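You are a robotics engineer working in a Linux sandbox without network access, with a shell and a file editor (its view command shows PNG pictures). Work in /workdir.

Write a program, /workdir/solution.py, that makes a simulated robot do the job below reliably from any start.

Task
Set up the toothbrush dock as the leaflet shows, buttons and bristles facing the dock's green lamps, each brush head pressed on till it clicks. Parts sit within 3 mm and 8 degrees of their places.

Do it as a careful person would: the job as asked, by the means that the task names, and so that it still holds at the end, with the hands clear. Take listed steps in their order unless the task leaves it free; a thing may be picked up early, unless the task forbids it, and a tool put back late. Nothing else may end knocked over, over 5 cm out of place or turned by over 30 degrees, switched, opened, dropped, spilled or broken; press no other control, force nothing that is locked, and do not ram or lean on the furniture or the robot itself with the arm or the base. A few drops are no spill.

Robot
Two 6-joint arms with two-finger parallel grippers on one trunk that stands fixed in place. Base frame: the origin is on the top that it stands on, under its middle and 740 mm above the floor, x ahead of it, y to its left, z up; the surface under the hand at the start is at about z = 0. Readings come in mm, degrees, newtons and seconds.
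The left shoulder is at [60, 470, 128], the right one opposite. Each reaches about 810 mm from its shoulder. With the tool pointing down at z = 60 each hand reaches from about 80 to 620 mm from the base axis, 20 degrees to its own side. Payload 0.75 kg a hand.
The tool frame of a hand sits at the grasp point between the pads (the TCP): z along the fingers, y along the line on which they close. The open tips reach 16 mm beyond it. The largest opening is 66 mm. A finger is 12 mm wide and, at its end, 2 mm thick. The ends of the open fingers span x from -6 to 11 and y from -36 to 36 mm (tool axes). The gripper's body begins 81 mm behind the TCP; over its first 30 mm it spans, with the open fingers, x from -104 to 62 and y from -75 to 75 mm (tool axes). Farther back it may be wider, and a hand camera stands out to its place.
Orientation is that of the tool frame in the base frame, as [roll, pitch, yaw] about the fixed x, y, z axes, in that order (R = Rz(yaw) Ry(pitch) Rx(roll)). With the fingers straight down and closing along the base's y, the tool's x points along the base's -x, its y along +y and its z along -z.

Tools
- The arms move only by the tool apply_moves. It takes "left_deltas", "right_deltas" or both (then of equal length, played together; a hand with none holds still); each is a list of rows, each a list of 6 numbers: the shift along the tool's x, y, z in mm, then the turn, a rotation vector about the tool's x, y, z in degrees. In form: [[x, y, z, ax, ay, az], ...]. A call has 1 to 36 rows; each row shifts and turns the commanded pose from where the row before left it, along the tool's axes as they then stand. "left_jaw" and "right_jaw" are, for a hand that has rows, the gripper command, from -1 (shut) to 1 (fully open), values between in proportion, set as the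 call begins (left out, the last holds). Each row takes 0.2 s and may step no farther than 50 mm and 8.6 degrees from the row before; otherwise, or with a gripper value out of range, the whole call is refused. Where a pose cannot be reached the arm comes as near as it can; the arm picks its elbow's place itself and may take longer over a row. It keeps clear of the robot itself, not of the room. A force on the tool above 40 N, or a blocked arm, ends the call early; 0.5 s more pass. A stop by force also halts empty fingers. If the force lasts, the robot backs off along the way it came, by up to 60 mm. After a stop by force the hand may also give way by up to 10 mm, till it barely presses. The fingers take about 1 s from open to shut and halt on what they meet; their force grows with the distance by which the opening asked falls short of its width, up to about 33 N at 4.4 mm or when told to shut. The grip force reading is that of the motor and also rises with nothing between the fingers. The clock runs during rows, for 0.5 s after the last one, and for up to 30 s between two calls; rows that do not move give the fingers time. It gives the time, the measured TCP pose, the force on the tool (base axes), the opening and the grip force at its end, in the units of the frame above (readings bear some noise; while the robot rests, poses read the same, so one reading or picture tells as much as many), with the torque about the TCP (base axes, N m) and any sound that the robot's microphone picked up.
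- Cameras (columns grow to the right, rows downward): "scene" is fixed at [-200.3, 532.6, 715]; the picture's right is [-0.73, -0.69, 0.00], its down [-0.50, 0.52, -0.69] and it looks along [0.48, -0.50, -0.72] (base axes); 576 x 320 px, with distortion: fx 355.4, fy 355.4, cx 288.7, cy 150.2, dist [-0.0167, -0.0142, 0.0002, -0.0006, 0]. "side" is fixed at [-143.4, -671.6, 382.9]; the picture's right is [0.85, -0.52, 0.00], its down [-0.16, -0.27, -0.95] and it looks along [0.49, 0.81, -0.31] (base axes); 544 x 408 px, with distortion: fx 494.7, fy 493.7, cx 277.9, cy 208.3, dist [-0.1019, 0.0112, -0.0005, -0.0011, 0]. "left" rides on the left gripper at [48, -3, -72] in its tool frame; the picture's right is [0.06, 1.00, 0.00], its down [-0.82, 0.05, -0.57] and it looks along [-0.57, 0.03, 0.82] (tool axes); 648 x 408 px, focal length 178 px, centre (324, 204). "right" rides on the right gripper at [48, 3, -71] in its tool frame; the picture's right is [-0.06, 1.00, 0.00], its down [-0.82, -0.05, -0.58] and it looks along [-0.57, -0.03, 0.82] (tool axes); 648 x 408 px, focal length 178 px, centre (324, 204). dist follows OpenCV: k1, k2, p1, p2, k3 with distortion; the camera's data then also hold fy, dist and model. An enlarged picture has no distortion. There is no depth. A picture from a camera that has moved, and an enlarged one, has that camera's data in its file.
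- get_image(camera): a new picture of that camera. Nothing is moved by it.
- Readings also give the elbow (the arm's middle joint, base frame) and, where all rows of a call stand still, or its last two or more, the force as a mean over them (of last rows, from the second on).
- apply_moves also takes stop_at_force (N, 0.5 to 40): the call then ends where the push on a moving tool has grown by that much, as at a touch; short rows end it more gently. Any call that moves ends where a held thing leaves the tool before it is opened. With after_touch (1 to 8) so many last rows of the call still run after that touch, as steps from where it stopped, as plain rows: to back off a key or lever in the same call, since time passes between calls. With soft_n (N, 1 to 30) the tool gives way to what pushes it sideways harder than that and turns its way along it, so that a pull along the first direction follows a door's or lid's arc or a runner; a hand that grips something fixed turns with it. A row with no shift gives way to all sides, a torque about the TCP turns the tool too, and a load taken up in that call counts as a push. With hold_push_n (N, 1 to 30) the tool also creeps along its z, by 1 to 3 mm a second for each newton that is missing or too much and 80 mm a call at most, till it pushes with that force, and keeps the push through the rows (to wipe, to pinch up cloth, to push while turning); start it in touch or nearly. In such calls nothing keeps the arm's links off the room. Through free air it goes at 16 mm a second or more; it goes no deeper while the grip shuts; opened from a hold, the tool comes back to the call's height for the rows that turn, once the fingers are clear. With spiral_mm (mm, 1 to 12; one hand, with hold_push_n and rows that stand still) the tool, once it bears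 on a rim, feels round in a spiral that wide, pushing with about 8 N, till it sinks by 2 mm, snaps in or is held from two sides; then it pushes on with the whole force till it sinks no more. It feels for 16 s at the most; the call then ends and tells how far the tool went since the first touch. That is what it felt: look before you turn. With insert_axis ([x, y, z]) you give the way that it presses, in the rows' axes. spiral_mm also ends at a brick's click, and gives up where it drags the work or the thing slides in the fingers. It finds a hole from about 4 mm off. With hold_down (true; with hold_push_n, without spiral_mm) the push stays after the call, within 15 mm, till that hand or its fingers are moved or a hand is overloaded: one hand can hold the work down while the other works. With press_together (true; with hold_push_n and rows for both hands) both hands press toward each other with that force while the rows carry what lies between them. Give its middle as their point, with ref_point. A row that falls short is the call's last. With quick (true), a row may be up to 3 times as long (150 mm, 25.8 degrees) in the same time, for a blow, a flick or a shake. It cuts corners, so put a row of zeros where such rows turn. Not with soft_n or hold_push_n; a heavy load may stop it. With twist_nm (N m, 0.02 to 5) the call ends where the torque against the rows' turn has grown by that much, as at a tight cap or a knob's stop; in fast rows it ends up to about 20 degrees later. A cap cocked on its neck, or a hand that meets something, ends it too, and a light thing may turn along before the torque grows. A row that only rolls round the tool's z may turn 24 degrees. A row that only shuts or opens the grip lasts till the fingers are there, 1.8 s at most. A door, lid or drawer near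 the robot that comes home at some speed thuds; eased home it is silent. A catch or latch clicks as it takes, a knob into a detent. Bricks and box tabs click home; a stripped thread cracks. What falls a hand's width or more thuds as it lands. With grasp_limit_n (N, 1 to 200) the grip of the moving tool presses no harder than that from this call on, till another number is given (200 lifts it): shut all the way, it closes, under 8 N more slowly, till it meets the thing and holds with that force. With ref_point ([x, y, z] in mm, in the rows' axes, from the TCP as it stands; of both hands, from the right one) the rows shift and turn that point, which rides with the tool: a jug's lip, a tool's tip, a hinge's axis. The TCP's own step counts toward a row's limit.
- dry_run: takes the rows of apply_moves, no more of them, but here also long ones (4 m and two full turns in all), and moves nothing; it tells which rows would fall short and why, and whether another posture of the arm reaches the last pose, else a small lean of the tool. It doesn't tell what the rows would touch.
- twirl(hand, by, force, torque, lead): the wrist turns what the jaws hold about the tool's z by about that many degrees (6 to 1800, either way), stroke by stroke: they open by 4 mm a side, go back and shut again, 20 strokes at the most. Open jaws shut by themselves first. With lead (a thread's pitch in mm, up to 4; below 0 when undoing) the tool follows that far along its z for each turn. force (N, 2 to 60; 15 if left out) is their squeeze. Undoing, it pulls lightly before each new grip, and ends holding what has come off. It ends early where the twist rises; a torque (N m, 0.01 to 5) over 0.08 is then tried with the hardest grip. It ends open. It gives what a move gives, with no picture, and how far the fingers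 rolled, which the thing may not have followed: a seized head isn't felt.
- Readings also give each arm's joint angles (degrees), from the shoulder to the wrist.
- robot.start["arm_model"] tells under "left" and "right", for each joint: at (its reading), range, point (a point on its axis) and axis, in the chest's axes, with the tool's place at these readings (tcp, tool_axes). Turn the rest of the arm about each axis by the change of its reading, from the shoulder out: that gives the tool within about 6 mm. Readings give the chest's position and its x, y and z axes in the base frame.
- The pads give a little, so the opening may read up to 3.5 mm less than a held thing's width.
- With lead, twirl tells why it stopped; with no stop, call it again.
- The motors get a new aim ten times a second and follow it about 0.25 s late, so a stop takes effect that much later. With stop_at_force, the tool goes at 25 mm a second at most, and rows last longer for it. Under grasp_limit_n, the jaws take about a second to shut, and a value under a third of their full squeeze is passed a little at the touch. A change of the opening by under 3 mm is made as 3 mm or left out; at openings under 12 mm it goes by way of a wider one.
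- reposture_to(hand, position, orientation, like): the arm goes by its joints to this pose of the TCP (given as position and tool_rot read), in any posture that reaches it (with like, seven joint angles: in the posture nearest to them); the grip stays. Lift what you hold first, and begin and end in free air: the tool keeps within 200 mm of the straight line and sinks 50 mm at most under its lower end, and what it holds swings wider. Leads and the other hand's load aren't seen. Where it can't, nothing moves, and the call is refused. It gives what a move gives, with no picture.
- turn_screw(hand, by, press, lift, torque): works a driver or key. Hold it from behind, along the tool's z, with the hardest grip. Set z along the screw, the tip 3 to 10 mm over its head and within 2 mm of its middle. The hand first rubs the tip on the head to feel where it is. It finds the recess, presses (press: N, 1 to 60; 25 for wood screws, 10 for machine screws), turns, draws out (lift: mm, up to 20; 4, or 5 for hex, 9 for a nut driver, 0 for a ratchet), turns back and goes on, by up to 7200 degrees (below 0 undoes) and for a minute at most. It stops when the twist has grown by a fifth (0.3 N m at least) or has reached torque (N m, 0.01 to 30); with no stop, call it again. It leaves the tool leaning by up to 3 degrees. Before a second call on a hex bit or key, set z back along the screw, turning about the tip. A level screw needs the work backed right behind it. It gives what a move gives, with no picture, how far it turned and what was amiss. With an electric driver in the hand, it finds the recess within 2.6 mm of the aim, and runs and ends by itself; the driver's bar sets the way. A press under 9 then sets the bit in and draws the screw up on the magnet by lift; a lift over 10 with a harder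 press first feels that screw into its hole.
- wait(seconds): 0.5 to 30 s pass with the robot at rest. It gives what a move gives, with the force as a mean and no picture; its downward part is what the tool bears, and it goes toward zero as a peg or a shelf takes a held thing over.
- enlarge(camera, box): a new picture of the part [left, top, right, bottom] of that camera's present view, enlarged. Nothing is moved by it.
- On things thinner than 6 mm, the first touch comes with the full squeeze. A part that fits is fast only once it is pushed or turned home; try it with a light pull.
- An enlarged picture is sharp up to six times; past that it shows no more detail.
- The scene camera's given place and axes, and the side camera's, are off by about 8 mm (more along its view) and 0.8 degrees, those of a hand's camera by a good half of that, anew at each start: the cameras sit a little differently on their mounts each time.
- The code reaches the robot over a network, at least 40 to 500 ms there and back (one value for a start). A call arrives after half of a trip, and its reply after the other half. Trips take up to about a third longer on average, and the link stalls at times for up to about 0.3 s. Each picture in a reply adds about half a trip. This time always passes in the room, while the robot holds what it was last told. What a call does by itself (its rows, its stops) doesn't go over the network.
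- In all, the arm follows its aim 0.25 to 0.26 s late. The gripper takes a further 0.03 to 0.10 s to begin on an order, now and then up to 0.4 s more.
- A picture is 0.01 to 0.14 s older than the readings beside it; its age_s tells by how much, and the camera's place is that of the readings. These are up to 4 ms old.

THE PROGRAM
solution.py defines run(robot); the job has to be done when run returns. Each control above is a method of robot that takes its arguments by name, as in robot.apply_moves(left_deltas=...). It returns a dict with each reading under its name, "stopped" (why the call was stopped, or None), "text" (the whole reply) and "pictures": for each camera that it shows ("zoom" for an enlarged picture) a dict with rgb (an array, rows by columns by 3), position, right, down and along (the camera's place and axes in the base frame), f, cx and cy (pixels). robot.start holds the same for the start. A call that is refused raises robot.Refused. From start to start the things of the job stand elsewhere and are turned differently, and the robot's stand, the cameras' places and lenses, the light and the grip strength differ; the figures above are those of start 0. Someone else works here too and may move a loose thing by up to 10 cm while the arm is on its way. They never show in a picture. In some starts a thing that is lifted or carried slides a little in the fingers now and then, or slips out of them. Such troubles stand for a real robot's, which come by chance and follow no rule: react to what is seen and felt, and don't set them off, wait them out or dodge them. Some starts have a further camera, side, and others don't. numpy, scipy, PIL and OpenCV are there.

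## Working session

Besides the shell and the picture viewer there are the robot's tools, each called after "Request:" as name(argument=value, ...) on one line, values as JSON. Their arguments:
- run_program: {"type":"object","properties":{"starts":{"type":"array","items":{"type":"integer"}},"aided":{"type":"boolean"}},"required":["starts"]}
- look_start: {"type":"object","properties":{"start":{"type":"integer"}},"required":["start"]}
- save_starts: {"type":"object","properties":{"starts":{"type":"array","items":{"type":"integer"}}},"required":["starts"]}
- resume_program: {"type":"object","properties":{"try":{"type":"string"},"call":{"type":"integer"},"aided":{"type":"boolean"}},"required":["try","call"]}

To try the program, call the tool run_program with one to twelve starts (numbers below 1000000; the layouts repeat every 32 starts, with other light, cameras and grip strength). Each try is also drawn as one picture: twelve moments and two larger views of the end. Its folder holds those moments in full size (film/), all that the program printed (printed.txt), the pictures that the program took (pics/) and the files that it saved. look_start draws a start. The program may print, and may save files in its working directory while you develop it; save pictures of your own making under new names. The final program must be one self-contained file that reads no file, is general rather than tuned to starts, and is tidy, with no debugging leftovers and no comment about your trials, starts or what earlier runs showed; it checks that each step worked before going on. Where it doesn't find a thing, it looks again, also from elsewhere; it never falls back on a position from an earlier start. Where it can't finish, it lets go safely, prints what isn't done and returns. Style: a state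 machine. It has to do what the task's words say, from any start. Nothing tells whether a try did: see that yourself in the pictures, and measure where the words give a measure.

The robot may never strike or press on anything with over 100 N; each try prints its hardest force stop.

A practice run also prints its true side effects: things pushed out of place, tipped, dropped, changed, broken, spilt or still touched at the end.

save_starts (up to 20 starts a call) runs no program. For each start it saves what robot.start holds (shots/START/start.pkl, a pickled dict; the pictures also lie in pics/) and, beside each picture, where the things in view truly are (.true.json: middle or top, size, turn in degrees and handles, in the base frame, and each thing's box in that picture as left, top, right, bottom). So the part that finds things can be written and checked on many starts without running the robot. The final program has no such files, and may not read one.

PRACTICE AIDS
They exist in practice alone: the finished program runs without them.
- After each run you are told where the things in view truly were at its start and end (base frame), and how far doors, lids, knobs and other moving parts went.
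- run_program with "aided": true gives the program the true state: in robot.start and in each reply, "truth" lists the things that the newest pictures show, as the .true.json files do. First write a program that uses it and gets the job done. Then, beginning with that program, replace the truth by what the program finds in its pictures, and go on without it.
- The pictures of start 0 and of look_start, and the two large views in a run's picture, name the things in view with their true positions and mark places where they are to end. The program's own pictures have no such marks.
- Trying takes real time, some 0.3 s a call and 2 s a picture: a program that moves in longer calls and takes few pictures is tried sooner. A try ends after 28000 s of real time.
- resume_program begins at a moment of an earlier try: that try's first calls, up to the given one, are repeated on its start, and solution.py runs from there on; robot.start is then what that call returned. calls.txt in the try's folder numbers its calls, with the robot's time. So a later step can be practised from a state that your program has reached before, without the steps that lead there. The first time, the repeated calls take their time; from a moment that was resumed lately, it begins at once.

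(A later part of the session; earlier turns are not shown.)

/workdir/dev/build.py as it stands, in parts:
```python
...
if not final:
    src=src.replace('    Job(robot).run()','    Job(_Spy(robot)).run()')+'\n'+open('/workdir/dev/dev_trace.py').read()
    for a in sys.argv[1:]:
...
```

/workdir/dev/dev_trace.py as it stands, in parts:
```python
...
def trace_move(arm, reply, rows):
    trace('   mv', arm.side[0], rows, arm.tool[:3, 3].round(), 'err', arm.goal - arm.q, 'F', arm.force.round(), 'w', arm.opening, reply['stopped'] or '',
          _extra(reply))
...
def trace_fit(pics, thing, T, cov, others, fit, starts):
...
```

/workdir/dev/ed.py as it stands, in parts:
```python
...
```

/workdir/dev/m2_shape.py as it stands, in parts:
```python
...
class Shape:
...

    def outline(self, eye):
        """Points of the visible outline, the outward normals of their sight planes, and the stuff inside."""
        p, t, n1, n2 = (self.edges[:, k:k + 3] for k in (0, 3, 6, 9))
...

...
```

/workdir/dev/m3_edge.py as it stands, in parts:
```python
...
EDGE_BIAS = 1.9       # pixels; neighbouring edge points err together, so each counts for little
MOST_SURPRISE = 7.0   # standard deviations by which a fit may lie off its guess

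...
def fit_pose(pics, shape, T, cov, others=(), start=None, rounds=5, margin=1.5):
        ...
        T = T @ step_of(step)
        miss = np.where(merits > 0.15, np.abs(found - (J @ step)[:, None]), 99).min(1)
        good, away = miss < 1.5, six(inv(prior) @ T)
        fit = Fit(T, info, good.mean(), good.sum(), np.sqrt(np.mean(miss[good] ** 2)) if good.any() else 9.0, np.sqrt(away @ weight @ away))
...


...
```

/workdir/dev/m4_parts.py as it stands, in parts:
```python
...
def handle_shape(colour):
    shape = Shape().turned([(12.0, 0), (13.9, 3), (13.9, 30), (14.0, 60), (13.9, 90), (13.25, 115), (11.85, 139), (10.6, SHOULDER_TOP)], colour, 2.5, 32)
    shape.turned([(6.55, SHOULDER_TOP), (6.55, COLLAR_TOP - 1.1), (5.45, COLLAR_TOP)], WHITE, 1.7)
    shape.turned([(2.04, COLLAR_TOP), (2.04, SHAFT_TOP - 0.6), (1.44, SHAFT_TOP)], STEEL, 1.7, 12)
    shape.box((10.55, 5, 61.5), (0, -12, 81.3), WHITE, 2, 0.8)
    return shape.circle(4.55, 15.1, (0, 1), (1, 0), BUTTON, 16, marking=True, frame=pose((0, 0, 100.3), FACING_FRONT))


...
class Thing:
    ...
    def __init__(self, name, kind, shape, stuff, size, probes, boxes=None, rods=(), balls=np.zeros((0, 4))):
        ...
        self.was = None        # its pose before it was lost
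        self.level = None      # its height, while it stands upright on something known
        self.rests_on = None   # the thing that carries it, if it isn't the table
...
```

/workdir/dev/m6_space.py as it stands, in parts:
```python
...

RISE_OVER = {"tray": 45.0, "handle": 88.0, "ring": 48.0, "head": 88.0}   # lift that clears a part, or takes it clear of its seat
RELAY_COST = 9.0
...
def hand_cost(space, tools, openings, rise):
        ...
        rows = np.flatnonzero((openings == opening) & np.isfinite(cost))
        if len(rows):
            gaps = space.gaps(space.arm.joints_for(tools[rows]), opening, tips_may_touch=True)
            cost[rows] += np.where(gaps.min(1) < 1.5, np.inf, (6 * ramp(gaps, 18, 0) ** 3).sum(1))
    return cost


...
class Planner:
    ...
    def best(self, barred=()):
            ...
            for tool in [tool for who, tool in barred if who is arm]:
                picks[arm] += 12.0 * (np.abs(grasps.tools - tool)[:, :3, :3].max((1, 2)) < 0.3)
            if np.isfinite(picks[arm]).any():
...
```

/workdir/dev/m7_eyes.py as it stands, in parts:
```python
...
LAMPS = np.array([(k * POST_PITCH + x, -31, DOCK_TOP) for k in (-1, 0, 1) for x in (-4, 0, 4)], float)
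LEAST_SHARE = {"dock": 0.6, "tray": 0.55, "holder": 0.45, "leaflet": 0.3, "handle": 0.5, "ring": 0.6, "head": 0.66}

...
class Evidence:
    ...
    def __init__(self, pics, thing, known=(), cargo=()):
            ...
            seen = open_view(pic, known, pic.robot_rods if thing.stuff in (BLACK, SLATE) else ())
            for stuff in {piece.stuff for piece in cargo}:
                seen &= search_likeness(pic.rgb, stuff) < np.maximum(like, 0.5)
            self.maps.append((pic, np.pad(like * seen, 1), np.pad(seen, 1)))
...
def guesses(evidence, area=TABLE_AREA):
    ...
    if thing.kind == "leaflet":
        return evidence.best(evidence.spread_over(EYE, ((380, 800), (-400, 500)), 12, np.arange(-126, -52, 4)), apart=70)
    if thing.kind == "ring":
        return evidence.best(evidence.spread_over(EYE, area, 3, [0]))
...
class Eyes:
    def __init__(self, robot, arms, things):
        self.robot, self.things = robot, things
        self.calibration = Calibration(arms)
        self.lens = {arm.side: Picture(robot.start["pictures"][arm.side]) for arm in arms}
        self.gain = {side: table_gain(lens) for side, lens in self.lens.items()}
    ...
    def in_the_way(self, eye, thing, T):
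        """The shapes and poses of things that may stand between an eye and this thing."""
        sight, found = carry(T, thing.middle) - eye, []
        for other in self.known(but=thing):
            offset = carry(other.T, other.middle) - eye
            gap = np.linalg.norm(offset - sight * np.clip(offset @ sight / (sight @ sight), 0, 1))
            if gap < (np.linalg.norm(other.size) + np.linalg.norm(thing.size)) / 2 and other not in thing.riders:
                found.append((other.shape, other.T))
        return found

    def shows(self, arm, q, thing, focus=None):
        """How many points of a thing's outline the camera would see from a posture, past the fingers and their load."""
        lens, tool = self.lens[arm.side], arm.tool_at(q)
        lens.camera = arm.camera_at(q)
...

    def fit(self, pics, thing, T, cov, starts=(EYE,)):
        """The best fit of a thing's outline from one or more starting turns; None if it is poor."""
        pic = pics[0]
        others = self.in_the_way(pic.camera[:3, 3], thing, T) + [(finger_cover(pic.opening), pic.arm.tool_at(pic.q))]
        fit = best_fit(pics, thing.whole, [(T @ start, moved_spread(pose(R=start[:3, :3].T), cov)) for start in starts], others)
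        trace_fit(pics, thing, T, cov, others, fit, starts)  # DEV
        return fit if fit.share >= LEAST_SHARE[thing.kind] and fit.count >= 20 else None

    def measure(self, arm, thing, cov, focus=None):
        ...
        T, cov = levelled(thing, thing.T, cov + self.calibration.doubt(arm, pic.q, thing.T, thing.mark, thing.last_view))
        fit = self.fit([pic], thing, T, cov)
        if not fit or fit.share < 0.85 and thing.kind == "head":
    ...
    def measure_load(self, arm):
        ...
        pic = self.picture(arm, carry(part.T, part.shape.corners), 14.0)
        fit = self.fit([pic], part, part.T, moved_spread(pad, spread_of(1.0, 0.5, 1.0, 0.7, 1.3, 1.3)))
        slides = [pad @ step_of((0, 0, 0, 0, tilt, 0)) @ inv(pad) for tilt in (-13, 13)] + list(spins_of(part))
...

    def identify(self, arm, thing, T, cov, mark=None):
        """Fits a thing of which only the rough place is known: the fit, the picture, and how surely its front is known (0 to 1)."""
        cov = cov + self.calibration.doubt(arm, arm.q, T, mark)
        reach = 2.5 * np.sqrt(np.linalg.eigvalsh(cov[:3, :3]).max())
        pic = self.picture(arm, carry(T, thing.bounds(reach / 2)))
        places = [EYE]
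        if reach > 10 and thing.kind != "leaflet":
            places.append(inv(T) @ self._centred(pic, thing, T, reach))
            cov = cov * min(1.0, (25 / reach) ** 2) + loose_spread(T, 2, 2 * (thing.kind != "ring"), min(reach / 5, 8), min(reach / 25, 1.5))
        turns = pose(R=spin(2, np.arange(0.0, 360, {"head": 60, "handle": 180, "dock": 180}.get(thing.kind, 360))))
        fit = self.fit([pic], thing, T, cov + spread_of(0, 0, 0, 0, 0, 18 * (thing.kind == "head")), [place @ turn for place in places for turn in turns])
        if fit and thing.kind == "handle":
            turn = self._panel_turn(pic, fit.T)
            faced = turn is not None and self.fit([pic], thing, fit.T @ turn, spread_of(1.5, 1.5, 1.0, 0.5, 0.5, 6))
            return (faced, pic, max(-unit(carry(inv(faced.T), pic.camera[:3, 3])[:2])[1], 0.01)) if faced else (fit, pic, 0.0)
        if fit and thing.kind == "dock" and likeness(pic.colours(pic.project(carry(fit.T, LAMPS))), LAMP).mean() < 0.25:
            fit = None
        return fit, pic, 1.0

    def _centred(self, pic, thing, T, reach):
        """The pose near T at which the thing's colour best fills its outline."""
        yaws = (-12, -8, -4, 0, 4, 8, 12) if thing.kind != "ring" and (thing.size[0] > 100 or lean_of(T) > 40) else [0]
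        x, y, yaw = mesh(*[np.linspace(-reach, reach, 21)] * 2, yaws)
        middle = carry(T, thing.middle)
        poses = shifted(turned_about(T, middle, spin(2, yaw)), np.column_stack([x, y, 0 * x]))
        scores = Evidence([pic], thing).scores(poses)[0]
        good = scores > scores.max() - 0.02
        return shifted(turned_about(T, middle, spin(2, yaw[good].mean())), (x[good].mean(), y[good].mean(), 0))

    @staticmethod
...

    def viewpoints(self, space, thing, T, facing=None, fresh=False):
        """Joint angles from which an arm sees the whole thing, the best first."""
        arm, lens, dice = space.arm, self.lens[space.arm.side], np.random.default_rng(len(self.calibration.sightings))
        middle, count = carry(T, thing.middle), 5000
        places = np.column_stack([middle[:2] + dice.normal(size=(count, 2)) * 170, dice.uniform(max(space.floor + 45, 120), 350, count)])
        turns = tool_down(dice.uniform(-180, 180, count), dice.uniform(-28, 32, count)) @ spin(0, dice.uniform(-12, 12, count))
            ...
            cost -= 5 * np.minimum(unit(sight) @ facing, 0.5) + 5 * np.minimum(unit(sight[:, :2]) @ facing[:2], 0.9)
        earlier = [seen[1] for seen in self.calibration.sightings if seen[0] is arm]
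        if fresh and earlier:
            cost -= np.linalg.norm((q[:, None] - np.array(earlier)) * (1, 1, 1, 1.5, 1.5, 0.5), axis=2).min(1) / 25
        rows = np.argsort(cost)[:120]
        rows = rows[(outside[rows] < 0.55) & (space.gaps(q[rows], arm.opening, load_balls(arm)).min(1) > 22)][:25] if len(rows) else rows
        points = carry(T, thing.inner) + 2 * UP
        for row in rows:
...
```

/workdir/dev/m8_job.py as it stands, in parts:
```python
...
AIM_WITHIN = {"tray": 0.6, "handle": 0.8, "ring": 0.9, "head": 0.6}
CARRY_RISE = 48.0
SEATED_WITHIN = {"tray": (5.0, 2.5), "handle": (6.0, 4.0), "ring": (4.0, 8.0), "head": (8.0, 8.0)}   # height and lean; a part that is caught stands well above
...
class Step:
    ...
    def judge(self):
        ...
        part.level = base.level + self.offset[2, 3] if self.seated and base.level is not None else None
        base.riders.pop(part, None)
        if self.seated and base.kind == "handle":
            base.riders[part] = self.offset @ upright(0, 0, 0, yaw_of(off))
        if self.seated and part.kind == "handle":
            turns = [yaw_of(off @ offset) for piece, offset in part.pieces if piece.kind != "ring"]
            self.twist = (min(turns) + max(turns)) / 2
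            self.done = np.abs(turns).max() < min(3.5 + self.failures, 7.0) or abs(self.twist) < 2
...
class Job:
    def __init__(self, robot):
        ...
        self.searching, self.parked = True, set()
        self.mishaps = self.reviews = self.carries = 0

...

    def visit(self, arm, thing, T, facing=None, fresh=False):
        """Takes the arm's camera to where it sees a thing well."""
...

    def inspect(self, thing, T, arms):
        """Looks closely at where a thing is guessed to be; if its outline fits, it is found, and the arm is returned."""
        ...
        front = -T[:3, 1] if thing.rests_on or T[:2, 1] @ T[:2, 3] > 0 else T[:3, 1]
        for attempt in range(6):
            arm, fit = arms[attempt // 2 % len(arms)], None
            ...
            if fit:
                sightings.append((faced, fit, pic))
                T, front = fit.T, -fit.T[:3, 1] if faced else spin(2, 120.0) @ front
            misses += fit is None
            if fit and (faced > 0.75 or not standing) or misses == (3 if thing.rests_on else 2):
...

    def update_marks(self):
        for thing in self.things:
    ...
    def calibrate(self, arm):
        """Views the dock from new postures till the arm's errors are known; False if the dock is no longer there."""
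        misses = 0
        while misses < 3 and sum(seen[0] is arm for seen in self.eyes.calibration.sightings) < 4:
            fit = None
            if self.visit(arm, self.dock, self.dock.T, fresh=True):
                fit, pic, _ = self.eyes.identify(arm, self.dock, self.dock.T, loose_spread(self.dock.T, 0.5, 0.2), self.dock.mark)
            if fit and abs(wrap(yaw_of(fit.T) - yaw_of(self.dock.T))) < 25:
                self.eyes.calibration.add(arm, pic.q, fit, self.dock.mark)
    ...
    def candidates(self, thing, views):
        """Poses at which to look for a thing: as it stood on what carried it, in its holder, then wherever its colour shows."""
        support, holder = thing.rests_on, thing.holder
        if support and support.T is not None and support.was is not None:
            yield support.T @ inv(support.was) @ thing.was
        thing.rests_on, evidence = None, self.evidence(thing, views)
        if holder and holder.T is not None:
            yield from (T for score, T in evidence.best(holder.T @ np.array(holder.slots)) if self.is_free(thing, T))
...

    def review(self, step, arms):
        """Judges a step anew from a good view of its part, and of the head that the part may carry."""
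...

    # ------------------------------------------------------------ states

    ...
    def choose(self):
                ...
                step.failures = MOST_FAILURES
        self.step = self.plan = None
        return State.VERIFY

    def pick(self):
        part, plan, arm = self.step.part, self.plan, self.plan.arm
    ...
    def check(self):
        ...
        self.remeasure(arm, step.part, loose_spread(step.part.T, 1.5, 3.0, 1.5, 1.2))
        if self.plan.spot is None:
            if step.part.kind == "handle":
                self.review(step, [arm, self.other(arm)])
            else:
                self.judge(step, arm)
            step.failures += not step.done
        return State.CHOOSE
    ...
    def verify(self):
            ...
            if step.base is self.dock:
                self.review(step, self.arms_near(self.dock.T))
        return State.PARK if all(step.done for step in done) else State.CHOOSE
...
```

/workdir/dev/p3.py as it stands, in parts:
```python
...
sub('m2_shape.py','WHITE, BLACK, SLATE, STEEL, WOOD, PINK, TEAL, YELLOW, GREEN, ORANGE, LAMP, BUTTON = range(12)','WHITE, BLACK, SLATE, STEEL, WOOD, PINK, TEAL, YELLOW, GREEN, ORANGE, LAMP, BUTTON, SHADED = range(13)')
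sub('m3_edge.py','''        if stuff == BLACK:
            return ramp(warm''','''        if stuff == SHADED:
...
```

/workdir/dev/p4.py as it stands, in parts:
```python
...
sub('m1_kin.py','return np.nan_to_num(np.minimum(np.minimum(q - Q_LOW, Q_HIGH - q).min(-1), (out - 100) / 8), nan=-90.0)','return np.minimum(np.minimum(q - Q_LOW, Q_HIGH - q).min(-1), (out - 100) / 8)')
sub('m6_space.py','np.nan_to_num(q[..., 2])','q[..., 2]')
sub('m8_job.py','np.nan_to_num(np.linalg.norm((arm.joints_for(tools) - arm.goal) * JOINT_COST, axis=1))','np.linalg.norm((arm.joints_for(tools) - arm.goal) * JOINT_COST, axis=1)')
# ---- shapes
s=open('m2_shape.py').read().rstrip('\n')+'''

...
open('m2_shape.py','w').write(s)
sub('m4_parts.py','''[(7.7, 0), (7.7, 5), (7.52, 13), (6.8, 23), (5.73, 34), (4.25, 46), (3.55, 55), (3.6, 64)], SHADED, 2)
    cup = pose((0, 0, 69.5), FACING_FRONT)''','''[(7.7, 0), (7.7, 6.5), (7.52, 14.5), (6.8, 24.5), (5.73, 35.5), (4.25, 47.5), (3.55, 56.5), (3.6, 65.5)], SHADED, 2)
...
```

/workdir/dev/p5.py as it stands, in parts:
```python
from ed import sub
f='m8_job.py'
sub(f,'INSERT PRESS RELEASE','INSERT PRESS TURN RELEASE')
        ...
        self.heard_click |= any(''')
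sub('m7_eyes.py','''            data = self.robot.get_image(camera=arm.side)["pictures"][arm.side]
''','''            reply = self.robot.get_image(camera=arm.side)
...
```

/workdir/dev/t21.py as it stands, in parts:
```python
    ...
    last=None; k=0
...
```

```bash
cd /workdir/dev; rm -rf bak2; mkdir bak2; cp m*.py bak2/; cat > /tmp/e1.py <<'E'
from ed import sub
# --- shapes
sub('m2_shape.py','''    def outline(self, eye):
        """Points of the visible outline''','''    def blur_below(self, z):
        """Leaves out the outline below a height."""
        self.edges, self.skin = self.edges[self.edges[:, 2] > z], self.skin[self.skin[:, 2] > z]

    def outline(self, eye):
        """Points of the visible outline''')
sub('m4_parts.py','''colour, 2.5, 32)
''','''colour, 2.5, 32)
    if colour == BLACK:
        shape.blur_below(85.0)   # seen from above, its glossy flanks mirror what lies around
''')
# --- edge fit
sub('m3_edge.py','''        miss = np.where(merits > 0.15, np.abs(found - (J @ step)[:, None]), 99).min(1)
''','''        slack = np.hypot(1, SHAPE_ERROR * np.linalg.norm(J[:, :3], axis=1))
        miss = np.where(merits > 0.15, np.abs(found - (J @ step)[:, None]), 99).min(1) / slack
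''')
sub('m3_edge.py','''MOST_SURPRISE = 7.0 ''','''SHAPE_ERROR = 0.12    # mm by which an outline may differ from its model
MOST_SURPRISE = 7.0 ''')
sub('m6_space.py','{"tray": 45.0, "handle": 88.0, "ring": 48.0, "head": 88.0}','{"tray": 60.0, "handle": 88.0, "ring": 60.0, "head": 88.0}')
# --- eyes
sub('m7_eyes.py','"leaflet": 0.3,','"leaflet": 0.4,')
sub('m7_eyes.py','''            for stuff in {piece.stuff for piece in cargo}:
''','''            if any(piece.kind == "tray" for piece in cargo):
                like = np.maximum(like, search_likeness(pic.rgb, SLATE))
            for stuff in {piece.stuff for piece in cargo}:
''')
sub('m7_eyes.py','''        """The shapes and poses of things that may stand between an eye and this thing."""
        sight, found = carry(T, thing.middle) - eye, []
        for other in self.known(but=thing):
            offset = carry(other.T, other.middle) - eye
            gap = np.linalg.norm(offset - sight * np.clip(offset @ sight / (sight @ sight), 0, 1))
            if gap < (np.linalg.norm(other.size) + np.linalg.norm(thing.size)) / 2 and other not in thing.riders:
                found.append((other.shape, other.T))
        return found
''','''        """The shapes and poses of things that may stand between an eye and this thing."""
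        sight, found = carry(T, thing.middle) - eye, []
        placed = [(other, other.T) for other in self.known(but=thing)]
        if thing.T is None and thing.was is not None:
            placed += [(other, T @ inv(thing.was) @ other.was) for other in self.things if other.rests_on is thing and other.T is None]
        for other, place in placed:
            offset = carry(place, other.middle) - eye
            gap = np.linalg.norm(offset - sight * np.clip(offset @ sight / (sight @ sight), 0, 1))
            if gap < (np.linalg.norm(other.size) + np.linalg.norm(thing.size)) / 2 and other not in thing.riders:
                found.append((other.shape, place))
        return found
''')
sub('m7_eyes.py','''    def fit(self, pics, thing, T, cov, starts=(EYE,)):
        """The best fit of a thing's outline from one or more starting turns; None if it is poor."""
        pic = pics[0]
''','''    def fit(self, pic, thing, T, cov, starts=(EYE,), expected=False):
        """The best fit of a thing's outline from one or more starts, or None; less of it need show just where it is expected."""
''')
sub('m7_eyes.py','fit = best_fit(pics, thing.whole','fit = best_fit([pic], thing.whole')
sub('m7_eyes.py','trace_fit(pics, thing','trace_fit([pic], thing')
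sub('m7_eyes.py','''        return fit if fit.share >= LEAST_SHARE[thing.kind] and fit.count >= 20 else None
''','''        near = expected and np.linalg.norm(carry(fit.T, thing.middle) - carry(T, thing.middle)) < 3.0
        return fit if fit.share >= min(LEAST_SHARE[thing.kind], 0.48 if near else 1.0) and fit.count >= 20 else None
''')
sub('m7_eyes.py','self.fit([pic], ','self.fit(pic, ',0)
sub('m7_eyes.py','''        fit = self.fit(pic, thing, T, cov)
        if not fit or fit.share < 0.85 and thing.kind == "head":
''','''        fit = self.fit(pic, thing, T, cov, expected=True)
        if not fit or fit.share < (0.85 if thing.kind == "head" else 0.65):
''')
sub('m7_eyes.py','spread_of(1.0, 0.5, 1.0, 0.7, 1.3, 1.3)))','spread_of(1.0, 0.5, 1.0, 0.7, 1.3, 1.3)), expected=True)')
s=open('m7_eyes.py').read()
a=s.index('    def identify('); b=s.index('    def _centred(')
s=s[:a]+'''    def identify(self, arm, thing, T, cov, mark=None):
        """Fits a thing of which only the rough place is known: the fit, the picture, and how surely its front is known (0 to 1)."""
        T, cov = levelled(thing, T, cov + self.calibration.doubt(arm, arm.q, T, mark))
        reach = 2.5 * np.sqrt(np.linalg.eigvalsh(cov[:3, :3]).max())
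        pic = self.picture(arm, carry(T, thing.bounds(reach / 2)))
        places, sought = [T], thing.T is None
        if thing.kind == "leaflet":
            places += [place for _, place in guesses(Evidence([pic], thing))]
        elif reach > 10 and sought:
            places.append(self._centred(pic, thing, T, reach))
            cov = cov * min(1.0, (25 / reach) ** 2) + loose_spread(T, 2, 2 * (thing.kind != "ring"), min(reach / 5, 8), min(reach / 25, 1.5))
        turns = pose(R=spin(2, np.arange(0.0, 360, {"head": 60, "handle": 180, "dock": 180}.get(thing.kind, 360) if sought else 360)))
        fit = self.fit(pic, thing, T, cov + spread_of(0, 0, 0, 0, 0, 18 * (thing.kind == "head")), [inv(T) @ place @ turn for place in places for turn in turns])
        if fit and thing.kind == "handle":
            return self._faced(pic, thing, fit)
        if fit and thing.kind == "dock" and likeness(pic.colours(pic.project(carry(fit.T, LAMPS))), LAMP).mean() < 0.25:
            fit = None
        return fit, pic, 1.0

    def _faced(self, pic, thing, fit):
        """Turns the fit of a handle to where its panel shows, unless the turn that it was known to have explains as much."""
        turn = self._panel_turn(pic, fit.T)
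        turned = turn is not None and self.fit(pic, thing, fit.T @ turn, spread_of(1.5, 1.5, 1.0, 0.5, 0.5, 6))
        if turned and (thing.T is None or turned.count > fit.count + 8):
            fit = turned
        facing = -unit(carry(inv(fit.T), pic.camera[:3, 3])[:2])[1]
        return fit, pic, max(facing, 0.01) if turned else 0.0

'''+s[b:]
open('m7_eyes.py','w').write(s)
sub('m7_eyes.py','''    def viewpoints(self, space, thing, T, facing=None, fresh=False):
        """Joint angles from which an arm sees the whole thing, the best first."""
        arm, lens, dice = space.arm, self.lens[space.arm.side], np.random.default_rng(len(self.calibration.sightings))
        middle, count = carry(T, thing.middle), 5000
''','''    def viewpoints(self, space, thing, T, facing=None, unlike=()):
        """Joint angles from which an arm sees the whole thing, the best first; the more they differ from some, the better."""
        arm, lens, dice = space.arm, self.lens[space.arm.side], self.dice
        middle, count = carry(T, thing.middle), 5000
''')
sub('m7_eyes.py','''        earlier = [seen[1] for seen in self.calibration.sightings if seen[0] is arm]
        if fresh and earlier:
            cost -= np.linalg.norm((q[:, None] - np.array(earlier)) * (1, 1, 1, 1.5, 1.5, 0.5), axis=2).min(1) / 25
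        rows = np.argsort(cost)[:120]
        rows = rows[(outside[rows] < 0.55) & (space.gaps(q[rows], arm.opening, load_balls(arm)).min(1) > 22)][:25] if len(rows) else rows
''','''        if len(unlike):
            cost -= np.minimum(np.linalg.norm((q[:, None] - np.array(unlike)) * (1, 1, 1, 1.5, 1.5, 0.5), axis=2).min(1) / 25, 4.5)
        rows = np.argsort(cost)
        rows = rows[outside[rows] < (0.55 if thing.kind == "leaflet" else 0.3)][:200]
        rows = rows[space.gaps(q[rows], arm.opening, load_balls(arm)).min(1) > 22][:25] if len(rows) else rows
''')
sub('m7_eyes.py','''        self.calibration = Calibration(arms)
''','''        self.calibration, self.dice = Calibration(arms), np.random.default_rng(0)
''')
E
python3 /tmp/e1.py
cat > t22.py <<'E'
from rf import *
class FA:
    def __init__(s,T): s.T=T
    def tool_at(s,q): return s.T
import re
for run in ('021_start0','021_start4','021_start5','021_start7','022_start0','022_start4','022_start5','022_start7'):
    from ds import fits
    for f in fits(run,'leaflet')[:1]:
        d=load(run,f['n']); p=d['pics'][0]; p.arm=FA(d['tool']); p.q=None; p.opening=d['opening']; p.robot_rods=[]
        G=guesses(Evidence([p],d['thing']))
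        d['starts']=[EYE]+[inv(d['T'])@g for _,g in G]
        r=refit(d); print(run,f['c'],f['yaw'],[(round(s,2),*six(g).round()[[0,1,5]]) for s,g in G].__repr__().replace('np.float64',''),'->',six(r.T).round()[[0,1,5]],round(r.share,2))
E
python3 t22.py
```

```text
021_start0 [530. -45. 133.] -76.0 [(0.26, (560.0), (-85.0), (-66.0)), (0.25, (516.0), (-14.0), (-78.0)), (0.15, (505.0), (65.0), (-82.0))] -> [527. -44. -76.] 0.58
021_start4 [560.  96. 133.] -91.0 [(0.45, (554.0), (116.0), (-90.0)), (0.34, (594.0), (-9.0), (-62.0)), (0.29, (594.0), (193.0), (-118.0))] -> [556.  98. -91.] 0.41
021_start5 [632.  13. 133.] -98.0 [(0.43, (650.0), (15.0), (-94.0)), (0.27, (649.0), (95.0), (-98.0)), (0.26, (672.0), (-86.0), (-78.0))] -> [641.  18. -98.] 0.46
021_start7 [640. 200. 133.] -88.0 [(0.47, (638.0), (205.0), (-86.0)), (0.26, (638.0), (301.0), (-86.0)), (0.26, (721.0), (287.0), (-54.0))] -> [636. 208. -87.] 0.61
022_start0 [530. -45. 133.] -76.0 [(0.26, (528.0), (-62.0), (-78.0)), (0.18, (582.0), (-117.0), (-62.0)), (0.17, (504.0), (46.0), (-78.0))] -> [526. -44. -76.] 0.59
022_start4 [560.  96. 133.] -91.0 [(0.43, (554.0), (116.0), (-90.0)), (0.35, (594.0), (-9.0), (-62.0)), (0.28, (594.0), (193.0), (-118.0))] -> [557. 100. -91.] 0.44
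022_start5 [632.  13. 133.] -98.0 [(0.37, (686.0), (13.0), (-86.0)), (0.34, (707.0), (-118.0), (-74.0)), (0.3, (743.0), (-190.0), (-74.0))] -> [ 729. -162.  -72.] 0.58
022_start7 [640. 200. 133.] -88.0 [(0.48, (638.0), (205.0), (-86.0)), (0.27, (638.0), (301.0), (-86.0)), (0.25, (721.0), (287.0), (-54.0))] -> [636. 210. -87.] 0.63Traceback (most recent call last):
  File "/tmp/e1.py", line 1, in <module>
    from ed import sub
ModuleNotFoundError: No module named 'ed'
```

```bash
cd /workdir/dev; PYTHONPATH=. python3 /tmp/e1.py; cat t16.py | head -20; cat ../runs/022_start5/pics/024_left.json | head -c 600; ls ../runs/022_start5/st | sort -n | head -5
```

```text
import sys, importlib.util, numpy as np
spec=importlib.util.spec_from_file_location('sol','/workdir/solution.py'); S=importlib.util.module_from_spec(spec); sys.modules['sol']=S
import os; os.chdir('/tmp'); spec.loader.exec_module(S)
import glob
def load(run,n):
    class R: start={}; Refused=Exception
    return S._In(open(glob.glob(f'/workdir/runs/{run}*')[0]+f'/st/{n}.pkl','rb'), None).load()[0]
if __name__=='__main__':
  for n in (62,84,102,124):
    job=load('018',n); a=job.arms[1]; q=a.q
    sh,el,wr=S.link_points(a,q); b=S.hand_balls(66); P=S.carry(a.tool,b[:,:3])
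    g=[S.Space._to_rod(P[None,k:k+1],b[k:k+1,3],sh,el,0)[0] for k in range(len(P))]
    print(n,q.round(),sh.round(),el.round(),wr.round(),a.tool[:3,3].round(),min(g),b[np.argmin(g)], job.space(a).gaps(q[None],66)[0,:3])
{"position": [241.7, 220.6, 400.5], "right": [-0.0567, 0.9983, 0.0137], "down": [0.8311, 0.0395, 0.5548], "along": [0.5533, 0.0428, -0.8318], "f": 178.4, "cx": 324.0, "cy": 204.0, "age_s": 0.026}0.pkl
16.pkl
81.pkl
92.pkl
93.pkl
```

```bash
cd /workdir/dev; cat > t23.py <<'E'
import json,re,glob,cv2,sys
from t16 import *
from ds import fits
def views(run,lo,hi,job):
    out=[]
    for f in sorted(glob.glob(glob.glob(f'/workdir/runs/{run}*')[0]+'/pics/*.json')):
        m=re.match(r'(\d+)_(left|right)',f.split('/')[-1])
        if m and lo<int(m[1])<hi:
            d=json.load(open(f)); d['rgb']=cv2.imread(f[:-4]+'png')[...,::-1]
            p=S.Picture(d); arm=job.arms[m[2]=='right']; p.arm=arm; p.opening=66.; p.q=S.ik(arm.side,p.given@S.inv(S.CAMERA_MOUNT[arm.side])); p.camera=arm.camera_at(p.q); p.robot_rods=[]
            p.rgb=p.raw*S.table_gain(p).astype(np.float32); out.append(p)
    return out
if __name__=='__main__':
  for run in ('022_start0','022_start4','022_start5','022_start7'):
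    n=sorted(int(f.split('/')[-1][:-4]) for f in glob.glob(f'/workdir/runs/{run}/st/*'))
    job=load(run,n[2]); V=views(run,n[1],n[2],job); f=fits(run,'leaflet')[0]; print(run,len(V),f['c'],f['yaw'])
    for w in (0.6,1.0,1.5,2.5):
        def scores(self,poses):
            inner = [(like - 0.4 * seen).mean(-1) for like, seen in self._sample(S.carry(poses, self.thing.inner))]
            outer = [like.mean(-1) for like, _ in self._sample(S.carry(poses, self.thing.outer))]
            return np.array(inner) - w * np.array(outer)
        S.Evidence.scores=scores
        print('  ',w,[(round(s,2),S.six(g).round()[[0,1,5]].tolist()) for s,g in S.guesses(S.Evidence(V,job.leaflet,[job.dock]))])
E
python3 t23.py
```

```text
022_start0 6 [530. -45. 133.] -76.0
   0.6 [(1.32, [528.0, -38.0, -78.0]), (0.87, [842.0, 356.0, -90.0]), (0.61, [842.0, 428.0, -90.0])]
   1.0 [(1.32, [528.0, -38.0, -78.0]), (0.76, [830.0, 351.0, -94.0]), (0.41, [830.0, 423.0, -94.0])]
   1.5 [(1.32, [528.0, -38.0, -78.0]), (0.63, [830.0, 351.0, -94.0]), (0.31, [792.0, 414.0, -102.0])]
   2.5 [(1.32, [528.0, -38.0, -78.0]), (0.42, [792.0, 342.0, -102.0]), (0.15, [792.0, 414.0, -102.0])]
022_start4 6 [560.  96. 133.] -91.0
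   0.6 [(1.42, [554.0, 92.0, -90.0]), (1.02, [566.0, 183.0, -94.0]), (0.91, [566.0, 260.0, -90.0])]
   1.0 [(1.42, [554.0, 92.0, -90.0]), (0.92, [566.0, 207.0, -94.0]), (0.55, [566.0, 291.0, -94.0])]
   1.5 [(1.42, [554.0, 92.0, -90.0]), (0.79, [566.0, 207.0, -94.0]), (0.37, [566.0, 291.0, -94.0])]
   2.5 [(1.42, [554.0, 92.0, -90.0]), (0.62, [540.0, 162.0, -102.0]), (0.45, [551.0, 242.0, -106.0])]
022_start5 6 [632.  13. 133.] -98.0
   0.6 [(0.59, [704.0, 59.0, -66.0]), (0.54, [770.0, 25.0, -86.0]), (0.34, [848.0, 413.0, -114.0])]
   1.0 [(0.43, [706.0, 55.0, -70.0]), (0.34, [846.0, 421.0, -118.0]), (0.19, [618.0, 61.0, -118.0])]
   1.5 [(0.34, [846.0, 421.0, -118.0]), (0.24, [706.0, 55.0, -70.0]), (0.1, [618.0, 61.0, -118.0])]
   2.5 [(0.34, [846.0, 421.0, -118.0])]
022_start7 6 [640. 200. 133.] -88.0
   0.6 [(1.34, [638.0, 205.0, -86.0]), (1.1, [650.0, 277.0, -86.0]), (0.71, [637.0, 353.0, -82.0])]
   1.0 [(1.34, [638.0, 205.0, -86.0]), (1.1, [650.0, 277.0, -86.0]), (0.59, [637.0, 353.0, -82.0])]
   1.5 [(1.34, [638.0, 205.0, -86.0]), (1.1, [650.0, 277.0, -86.0]), (0.45, [637.0, 353.0, -82.0])]
   2.5 [(1.34, [638.0, 205.0, -86.0]), (1.1, [650.0, 277.0, -86.0]), (0.28, [562.0, 201.0, -110.0])]
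```

```bash
cd /workdir/dev; cat > t24.py <<'E'
from t23 import *
for run in ('022_start0','022_start4','022_start5','022_start7'):
    n=sorted(int(f.split('/')[-1][:-4]) for f in glob.glob(f'/workdir/runs/{run}/st/*'))
    job=load(run,n[2]); V=views(run,n[1],n[2],job); f=fits(run,'leaflet')[0]; print(run,len(V),f['c'],f['yaw'])
    x,y,a=S.mesh(np.arange(450,760,12),np.arange(-400,500,12),np.arange(-126,-52,4))
    P=S.pose(np.column_stack([x,y,0*x]),S.spin(2,a))
    for w in (0.6,1.5):
        def scores(self,poses):
            inner = [(like - 0.4 * seen).mean(-1) for like, seen in self._sample(S.carry(poses, self.thing.inner))]
            outer = [like.mean(-1) for like, _ in self._sample(S.carry(poses, self.thing.outer))]
            return np.array(inner) - w * np.array(outer)
        S.Evidence.scores=scores
        E=S.Evidence(V,job.leaflet,[job.dock])
        print('  ',w,[(round(s,2),S.six(g).round()[[0,1,5]].tolist()) for s,g in E.best(P,apart=70)], E.scores(S.upright(f['c'][0]+5,f['c'][1],0,f['yaw'])[None]).T)
    if '5' in run[-1]:
        ims=[np.dstack([l*255,l*255,s*100]).astype(np.uint8) for p,l,s in E.maps]
        cv2.imwrite('/tmp/a.png',cv2.resize(np.vstack([np.hstack(ims[:3]),np.hstack(ims[3:])]),None,fx=.7,fy=.7))
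E
python3 t24.py; python3 -c "
from layouts import *
A=np.array([layout(i)['leaflet'] for i in range(32)]); print(A.min(0),A.max(0))"
```

```text
022_start0 6 [530. -45. 133.] -76.0
   0.6 [(1.39, [534.0, -52.0, -78.0]), (0.43, [558.0, -148.0, -74.0]), (0.39, [510.0, 32.0, -78.0])] [[0.12 0.05 0.27 0.21 0.14 0.33]]
   1.5 [(1.26, [534.0, -40.0, -78.0]), (0.16, [546.0, -136.0, -70.0])] [[0.12 0.02 0.24 0.21 0.14 0.33]]
022_start4 6 [560.  96. 133.] -91.0
   0.6 [(1.51, [558.0, 104.0, -94.0]), (0.92, [570.0, 212.0, -90.0]), (0.75, [642.0, 152.0, -58.0])] [[0.28 0.25 0.36 0.14 0.07 0.37]]
   1.5 [(1.51, [558.0, 92.0, -90.0]), (0.73, [570.0, 212.0, -90.0]), (0.33, [486.0, 92.0, -110.0])] [[0.28 0.25 0.36 0.1  0.07 0.31]]
022_start5 6 [632.  13. 133.] -98.0
   0.6 [(1.19, [642.0, 20.0, -98.0]), (0.62, [714.0, 44.0, -74.0]), (0.27, [666.0, 164.0, -94.0])] [[ 0.21 -0.01  0.34  0.18  0.17  0.26]]
   1.5 [(1.18, [642.0, 20.0, -98.0]), (0.24, [714.0, 44.0, -74.0]), (0.13, [678.0, 272.0, -94.0])] [[ 0.21 -0.01  0.32  0.18  0.17  0.26]]
022_start7 6 [640. 200. 133.] -88.0
   0.6 [(1.31, [642.0, 212.0, -90.0]), (1.11, [642.0, 296.0, -90.0]), (0.74, [642.0, 368.0, -86.0])] [[0.43 0.33 0.4  0.03 0.05 0.11]]
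   1.5 [(1.31, [642.0, 212.0, -90.0]), (1.08, [642.0, 296.0, -90.0]), (0.47, [642.0, 368.0, -86.0])] [[0.43 0.33 0.4  0.03 0.05 0.01]]Traceback (most recent call last):
  File "<string>", line 3, in <module>
    A=np.array([layout(i)['leaflet'] for i in range(32)]); print(A.min(0),A.max(0))
                ~~~~~~~~~^^^^^^^^^^^
KeyError: 'leaflet'
```

```bash
cd /workdir/dev; python3 -c "
from layouts import *
print(layout(0).keys())
A=np.array([[v for k,v in layout(i).items() if 'leaf' in k][0] for i in range(32)]); print(A.min(0),A.max(0))"
cat > /tmp/e2.py <<'E'
from ed import sub
sub('m7_eyes.py','''        return evidence.best(evidence.spread_over(EYE, ((380, 800), (-400, 500)), 12, np.arange(-126, -52, 4)), apart=70)
''','''        x, y, yaw = mesh(np.arange(400, 760, 12), np.arange(-400, 500, 12), np.arange(-126, -52, 4))
        return evidence.best(pose(np.column_stack([x, y, 0 * x]), spin(2, yaw)), apart=70)
''')
sub('m7_eyes.py','''        if thing.kind == "leaflet":
            places += [place for _, place in guesses(Evidence([pic], thing))]
        elif reach > 10 and sought:
''','''        if reach > 10 and sought and thing.kind != "leaflet":
''')
sub('m7_eyes.py','"leaflet": 0.4,','"leaflet": 0.3,')
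# ---- job
sub('m8_job.py','CARRY_RISE = 48.0','CARRY_RISE = 60.0')
sub('m8_job.py','''        base.riders.pop(part, None)
        if self.seated and base.kind == "handle":
            base.riders[part] = self.offset @ upright(0, 0, 0, yaw_of(off))
''','''        base.riders.pop(part, None)
        if self.seated:
            part.put(self.seat @ upright(0, 0, 0, yaw_of(off)))
        if self.seated and base.kind == "handle":
            base.riders[part] = inv(base.T) @ part.T
''')
s=open('m8_job.py').read()
a=s.index('    def visit('); b=s.index('    def update_marks(')
s=s[:a]+'''    def visit(self, arm, thing, T, facing=None, unlike=()):
        """Takes the arm's camera to where it sees a thing well; False if there is no such place."""
        self.make_room(arm)
        for q in self.eyes.viewpoints(self.space(arm), thing, T, facing, unlike)[:4]:
            with suppress(Interrupted):
                self.travel(arm, q)
                return True
        return False

    def arms_near(self, T):
        """The arms with empty hands, the nearer first."""
        return sorted((arm for arm in self.arms if not arm.load), key=lambda arm: np.linalg.norm(T[:3, 3] - SHOULDER[arm.side]))

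    def inspect(self, thing, T, arms, tries=6):
        """Looks closely at where a thing is guessed to be; if its outline fits, it is found, and the arm is returned."""
        standing, sightings, misses, postures = lean_of(T) < 40, [], 0, {arm: [] for arm in arms}
        cov = loose_spread(T, 9, 4) if thing.kind == "leaflet" else loose_spread(T, 4, 4, *((0.5, 0.4) if standing else (2, 3)))
        front = -T[:3, 1] if thing.rests_on or T[:2, 1] @ T[:2, 3] > 0 else T[:3, 1]
        for attempt in range(tries):
            arm = arms[attempt // 2 % len(arms)]
            if not self.visit(arm, thing, T, front if thing.kind == "handle" and standing else None, postures[arm]):
                continue
            postures[arm].append(arm.q)
            fit, pic, faced = self.eyes.identify(arm, thing, T, cov)
            if fit:
                sightings.append((faced + 0.5 * fit.share, fit, pic))
                T, front = fit.T, -fit.T[:3, 1] if faced or thing.T is not None else spin(2, 120.0) @ front
            misses += fit is None
            if fit and (faced > 0.75 or not standing) or misses == (3 if thing.rests_on else 2):
                break
        if not sightings:
            return None
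        _, fit, pic = max(sightings, key=lambda sighting: sighting[0])
        thing.put(fit.T)
        thing.last_view = pic.arm, pic.q
        if thing.kind in ("dock", "holder"):
            thing.mark, thing.level = self.eyes.calibration.add(pic.arm, pic.q, fit), 0.0
            self.update_marks()
        return pic.arm

'''+s[b:]
open('m8_job.py','w').write(s)
sub('m8_job.py','''        misses = 0
        while misses < 3 and sum(seen[0] is arm for seen in self.eyes.calibration.sightings) < 4:
            fit = None
            if self.visit(arm, self.dock, self.dock.T, fresh=True):
                fit, pic, _ = self.eyes.identify(arm, self.dock, self.dock.T, loose_spread(self.dock.T, 0.5, 0.2), self.dock.mark)
''','''        postures, misses = [seen[1] for seen in self.eyes.calibration.sightings if seen[0] is arm], 0
        while misses < 3 and sum(seen[0] is arm for seen in self.eyes.calibration.sightings) < 4:
            fit = None
            if self.visit(arm, self.dock, self.dock.T, unlike=postures):
                postures.append(arm.q)
                fit, pic, _ = self.eyes.identify(arm, self.dock, self.dock.T, loose_spread(self.dock.T, 0.5, 0.2), self.dock.mark)
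''')
sub('m7_eyes.py','''        if reach > 10 and sought and thing.kind != "leaflet":
''','''        if reach > 10 and thing.level is None and thing.kind != "leaflet" or reach > 10 and thing.kind == "dock":
''')
E
PYTHONPATH=. python3 /tmp/e2.py
```

```text
dict_keys(['heads', 'black', 'tray', 'green', 'handle block', 'leaflet', 'orange', 'peg board', 'pink', 'teal', 'dock', 'yellow'])Traceback (most recent call last):
  File "<string>", line 4, in <module>
    A=np.array([[v for k,v in layout(i).items() if 'leaf' in k][0] for i in range(32)]); print(A.min(0),A.max(0))
                ~~~~~~~~~~~~~~~~~~~~~~~~~~~~~~~~~~~~~~~~~~~~~~~^^^
IndexError: list index out of range
```

```bash
cd /workdir/dev; cat > /tmp/e3.py <<'E'
from ed import sub
sub('m7_eyes.py','''        if reach > 10 and thing.level is None and thing.kind != "leaflet" or reach > 10 and thing.kind == "dock":
''','''        if reach > 10 and thing.kind != "leaflet":
''')
sub('m7_eyes.py','places, sought = [T], thing.T is None','places = [T]')
sub('m7_eyes.py','''{"head": 60, "handle": 180, "dock": 180}.get(thing.kind, 360) if sought else 360)))''','''{"head": 60, "handle": 360 if thing.faced else 180, "dock": 180}.get(thing.kind, 360))))''')
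sub('m7_eyes.py','''        T, cov = levelled(thing, T, cov + self.calibration.doubt(arm, arm.q, T, mark))
''','''        cov = cov + self.calibration.doubt(arm, arm.q, T, mark)
''')
sub('m7_eyes.py','''        if turned and (thing.T is None or turned.count > fit.count + 8):
            fit = turned
        facing = -unit(carry(inv(fit.T), pic.camera[:3, 3])[:2])[1]
        return fit, pic, max(facing, 0.01) if turned else 0.0
''','''        if not turned or thing.faced and (turned.count < fit.count + 8 or turned.share < fit.share):
            return fit, pic, float(thing.faced)
        return turned, pic, max(-unit(carry(inv(turned.T), pic.camera[:3, 3])[:2])[1], 0.01)
''')
sub('m7_eyes.py','''        rows = rows[space.gaps(q[rows], arm.opening, load_balls(arm)).min(1) > 22][:25] if len(rows) else rows
''','''        if len(rows):
            room = space.gaps(q[rows], arm.opening, load_balls(arm))
            cost[rows] += np.where(room.min(1) > 22, 3 * ramp(room[:, 1:].min(1), 45, 22), np.inf)
            rows = rows[np.argsort(cost[rows])[:min(25, np.isfinite(cost[rows]).sum())]]
''')
sub('m4_parts.py','''        self.level = None      #''','''        self.faced = False     # whether its front has been seen
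        self.level = None      #''')
sub('m6_space.py','picks[arm] += 12.0 *','picks[arm] += 20.0 *')
sub('m8_job.py','def inspect(self, thing, T, arms, tries=6):','def inspect(self, thing, T, arms):')
sub('m8_job.py','for attempt in range(tries):','for attempt in range(6):')
sub('m8_job.py','''                sightings.append((faced + 0.5 * fit.share, fit, pic))
                T, front = fit.T, -fit.T[:3, 1] if faced or thing.T is not None else spin(2, 120.0) @ front
''','''                sightings.append((faced, fit, pic))
                T, front = fit.T, -fit.T[:3, 1] if faced else spin(2, 120.0) @ front
''')
sub('m8_job.py','''        _, fit, pic = max(sightings, key=lambda sighting: sighting[0])
        thing.put(fit.T)
        thing.last_view = pic.arm, pic.q
''','''        faced, fit, pic = max(sightings, key=lambda sighting: sighting[0] + 0.5 * sighting[1].share)
        thing.put(fit.T)
        thing.faced, thing.last_view = faced > 0.2, (pic.arm, pic.q)
''')
sub('m8_job.py','''        """Poses at which to look for a thing: as it stood on what carried it, in its holder, then wherever its colour shows."""
        support, holder = thing.rests_on, thing.holder
        if support and support.T is not None and support.was is not None:
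            yield support.T @ inv(support.was) @ thing.was
        thing.rests_on, evidence = None, self.evidence(thing, views)
''','''        """Poses at which to look for a thing: where it stood, on what carried it; in its holder; wherever its colour shows."""
        support, holder = thing.rests_on, thing.holder
        if thing.was is not None:
            yield support.T @ inv(support.was) @ thing.was if support and support.T is not None else thing.was
        thing.rests_on, thing.faced, evidence = None, False, self.evidence(thing, views)
''')
s=open('m8_job.py').read()
a=s.index('    def review('); b=s.index('    # ------------------------------------------------------------ states')
s=s[:a]+'''    def review(self, step):
        """Judges a step anew from a good view of its part, and of the head that the part may carry."""
        part, postures = step.part, []
        for arm in 2 * self.arms_near(part.T):
            if self.visit(arm, part, part.T, -part.T[:3, 1] if part.kind == "handle" else None, postures):
                postures.append(arm.q)
                if self.eyes.measure(arm, part, loose_spread(part.T, 1.5, 2.5)):
                    for other in self.steps:
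                        head = other.part
                        if head.kind == "head" and head in part.riders and self.eyes.measure(arm, head, loose_spread(head.T, 1.0, 3.0)):
                            other.judge()
                    return self.judge(step, arm)
        if postures:
            raise Lost(part)

'''+s[b:]
open('m8_job.py','w').write(s)
sub('m8_job.py','''        if self.plan.spot is None:
            if step.part.kind == "handle":
                self.review(step, [arm, self.other(arm)])
            else:
                self.judge(step, arm)
''','''        if step.part.kind == "handle" and not step.part.faced:
            arm = self.inspect(step.part, step.part.T, self.arms_near(step.part.T)) or arm
        if self.plan.spot is None:
            self.judge(step, arm)
''')
sub('m8_job.py','self.review(step, self.arms_near(self.dock.T))','self.review(step)')
sub('m8_job.py','''        self.step = self.plan = None
        return State.VERIFY
''','''        self.step = self.plan = None
        self.searches += 1
        return State.SURVEY if len(self.eyes.known()) < len(self.things) and self.searches < 3 else State.VERIFY
''')
sub('m8_job.py','self.mishaps = self.reviews = self.carries = 0','self.mishaps = self.searches = self.reviews = self.carries = 0')
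sub('dev_trace.py',"'err', arm.goal - arm.q, 'F'","'err', arm.goal - arm.q, 'cmd', arm.command - arm.q, 'q', arm.q.round(), 'F'")
E
PYTHONPATH=. python3 /tmp/e3.py; python3 build.py; sed -n '/def identify/,/def _centred/p' m7_eyes.py
```

```text
2269 lines
    def identify(self, arm, thing, T, cov, mark=None):
        """Fits a thing of which only the rough place is known: the fit, the picture, and how surely its front is known (0 to 1)."""
        cov = cov + self.calibration.doubt(arm, arm.q, T, mark)
        reach = 2.5 * np.sqrt(np.linalg.eigvalsh(cov[:3, :3]).max())
        pic = self.picture(arm, carry(T, thing.bounds(reach / 2)))
        places = [T]
        if reach > 10 and thing.kind != "leaflet":
            places.append(self._centred(pic, thing, T, reach))
            cov = cov * min(1.0, (25 / reach) ** 2) + loose_spread(T, 2, 2 * (thing.kind != "ring"), min(reach / 5, 8), min(reach / 25, 1.5))
        turns = pose(R=spin(2, np.arange(0.0, 360, {"head": 60, "handle": 360 if thing.faced else 180, "dock": 180}.get(thing.kind, 360))))
        fit = self.fit(pic, thing, T, cov + spread_of(0, 0, 0, 0, 0, 18 * (thing.kind == "head")), [inv(T) @ place @ turn for place in places for turn in turns])
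        if fit and thing.kind == "handle":
            return self._faced(pic, thing, fit)
        if fit and thing.kind == "dock" and likeness(pic.colours(pic.project(carry(fit.T, LAMPS))), LAMP).mean() < 0.25:
            fit = None
        return fit, pic, 1.0

    def _faced(self, pic, thing, fit):
        """Turns the fit of a handle to where its panel shows, unless the turn that it was known to have explains as much."""
        turn = self._panel_turn(pic, fit.T)
        turned = turn is not None and self.fit(pic, thing, fit.T @ turn, spread_of(1.5, 1.5, 1.0, 0.5, 0.5, 6))
        if not turned or thing.faced and (turned.count < fit.count + 8 or turned.share < fit.share):
            return fit, pic, float(thing.faced)
        return turned, pic, max(-unit(carry(inv(turned.T), pic.camera[:3, 3])[:2])[1], 0.01)

    def _centred(self, pic, thing, T, reach):
```

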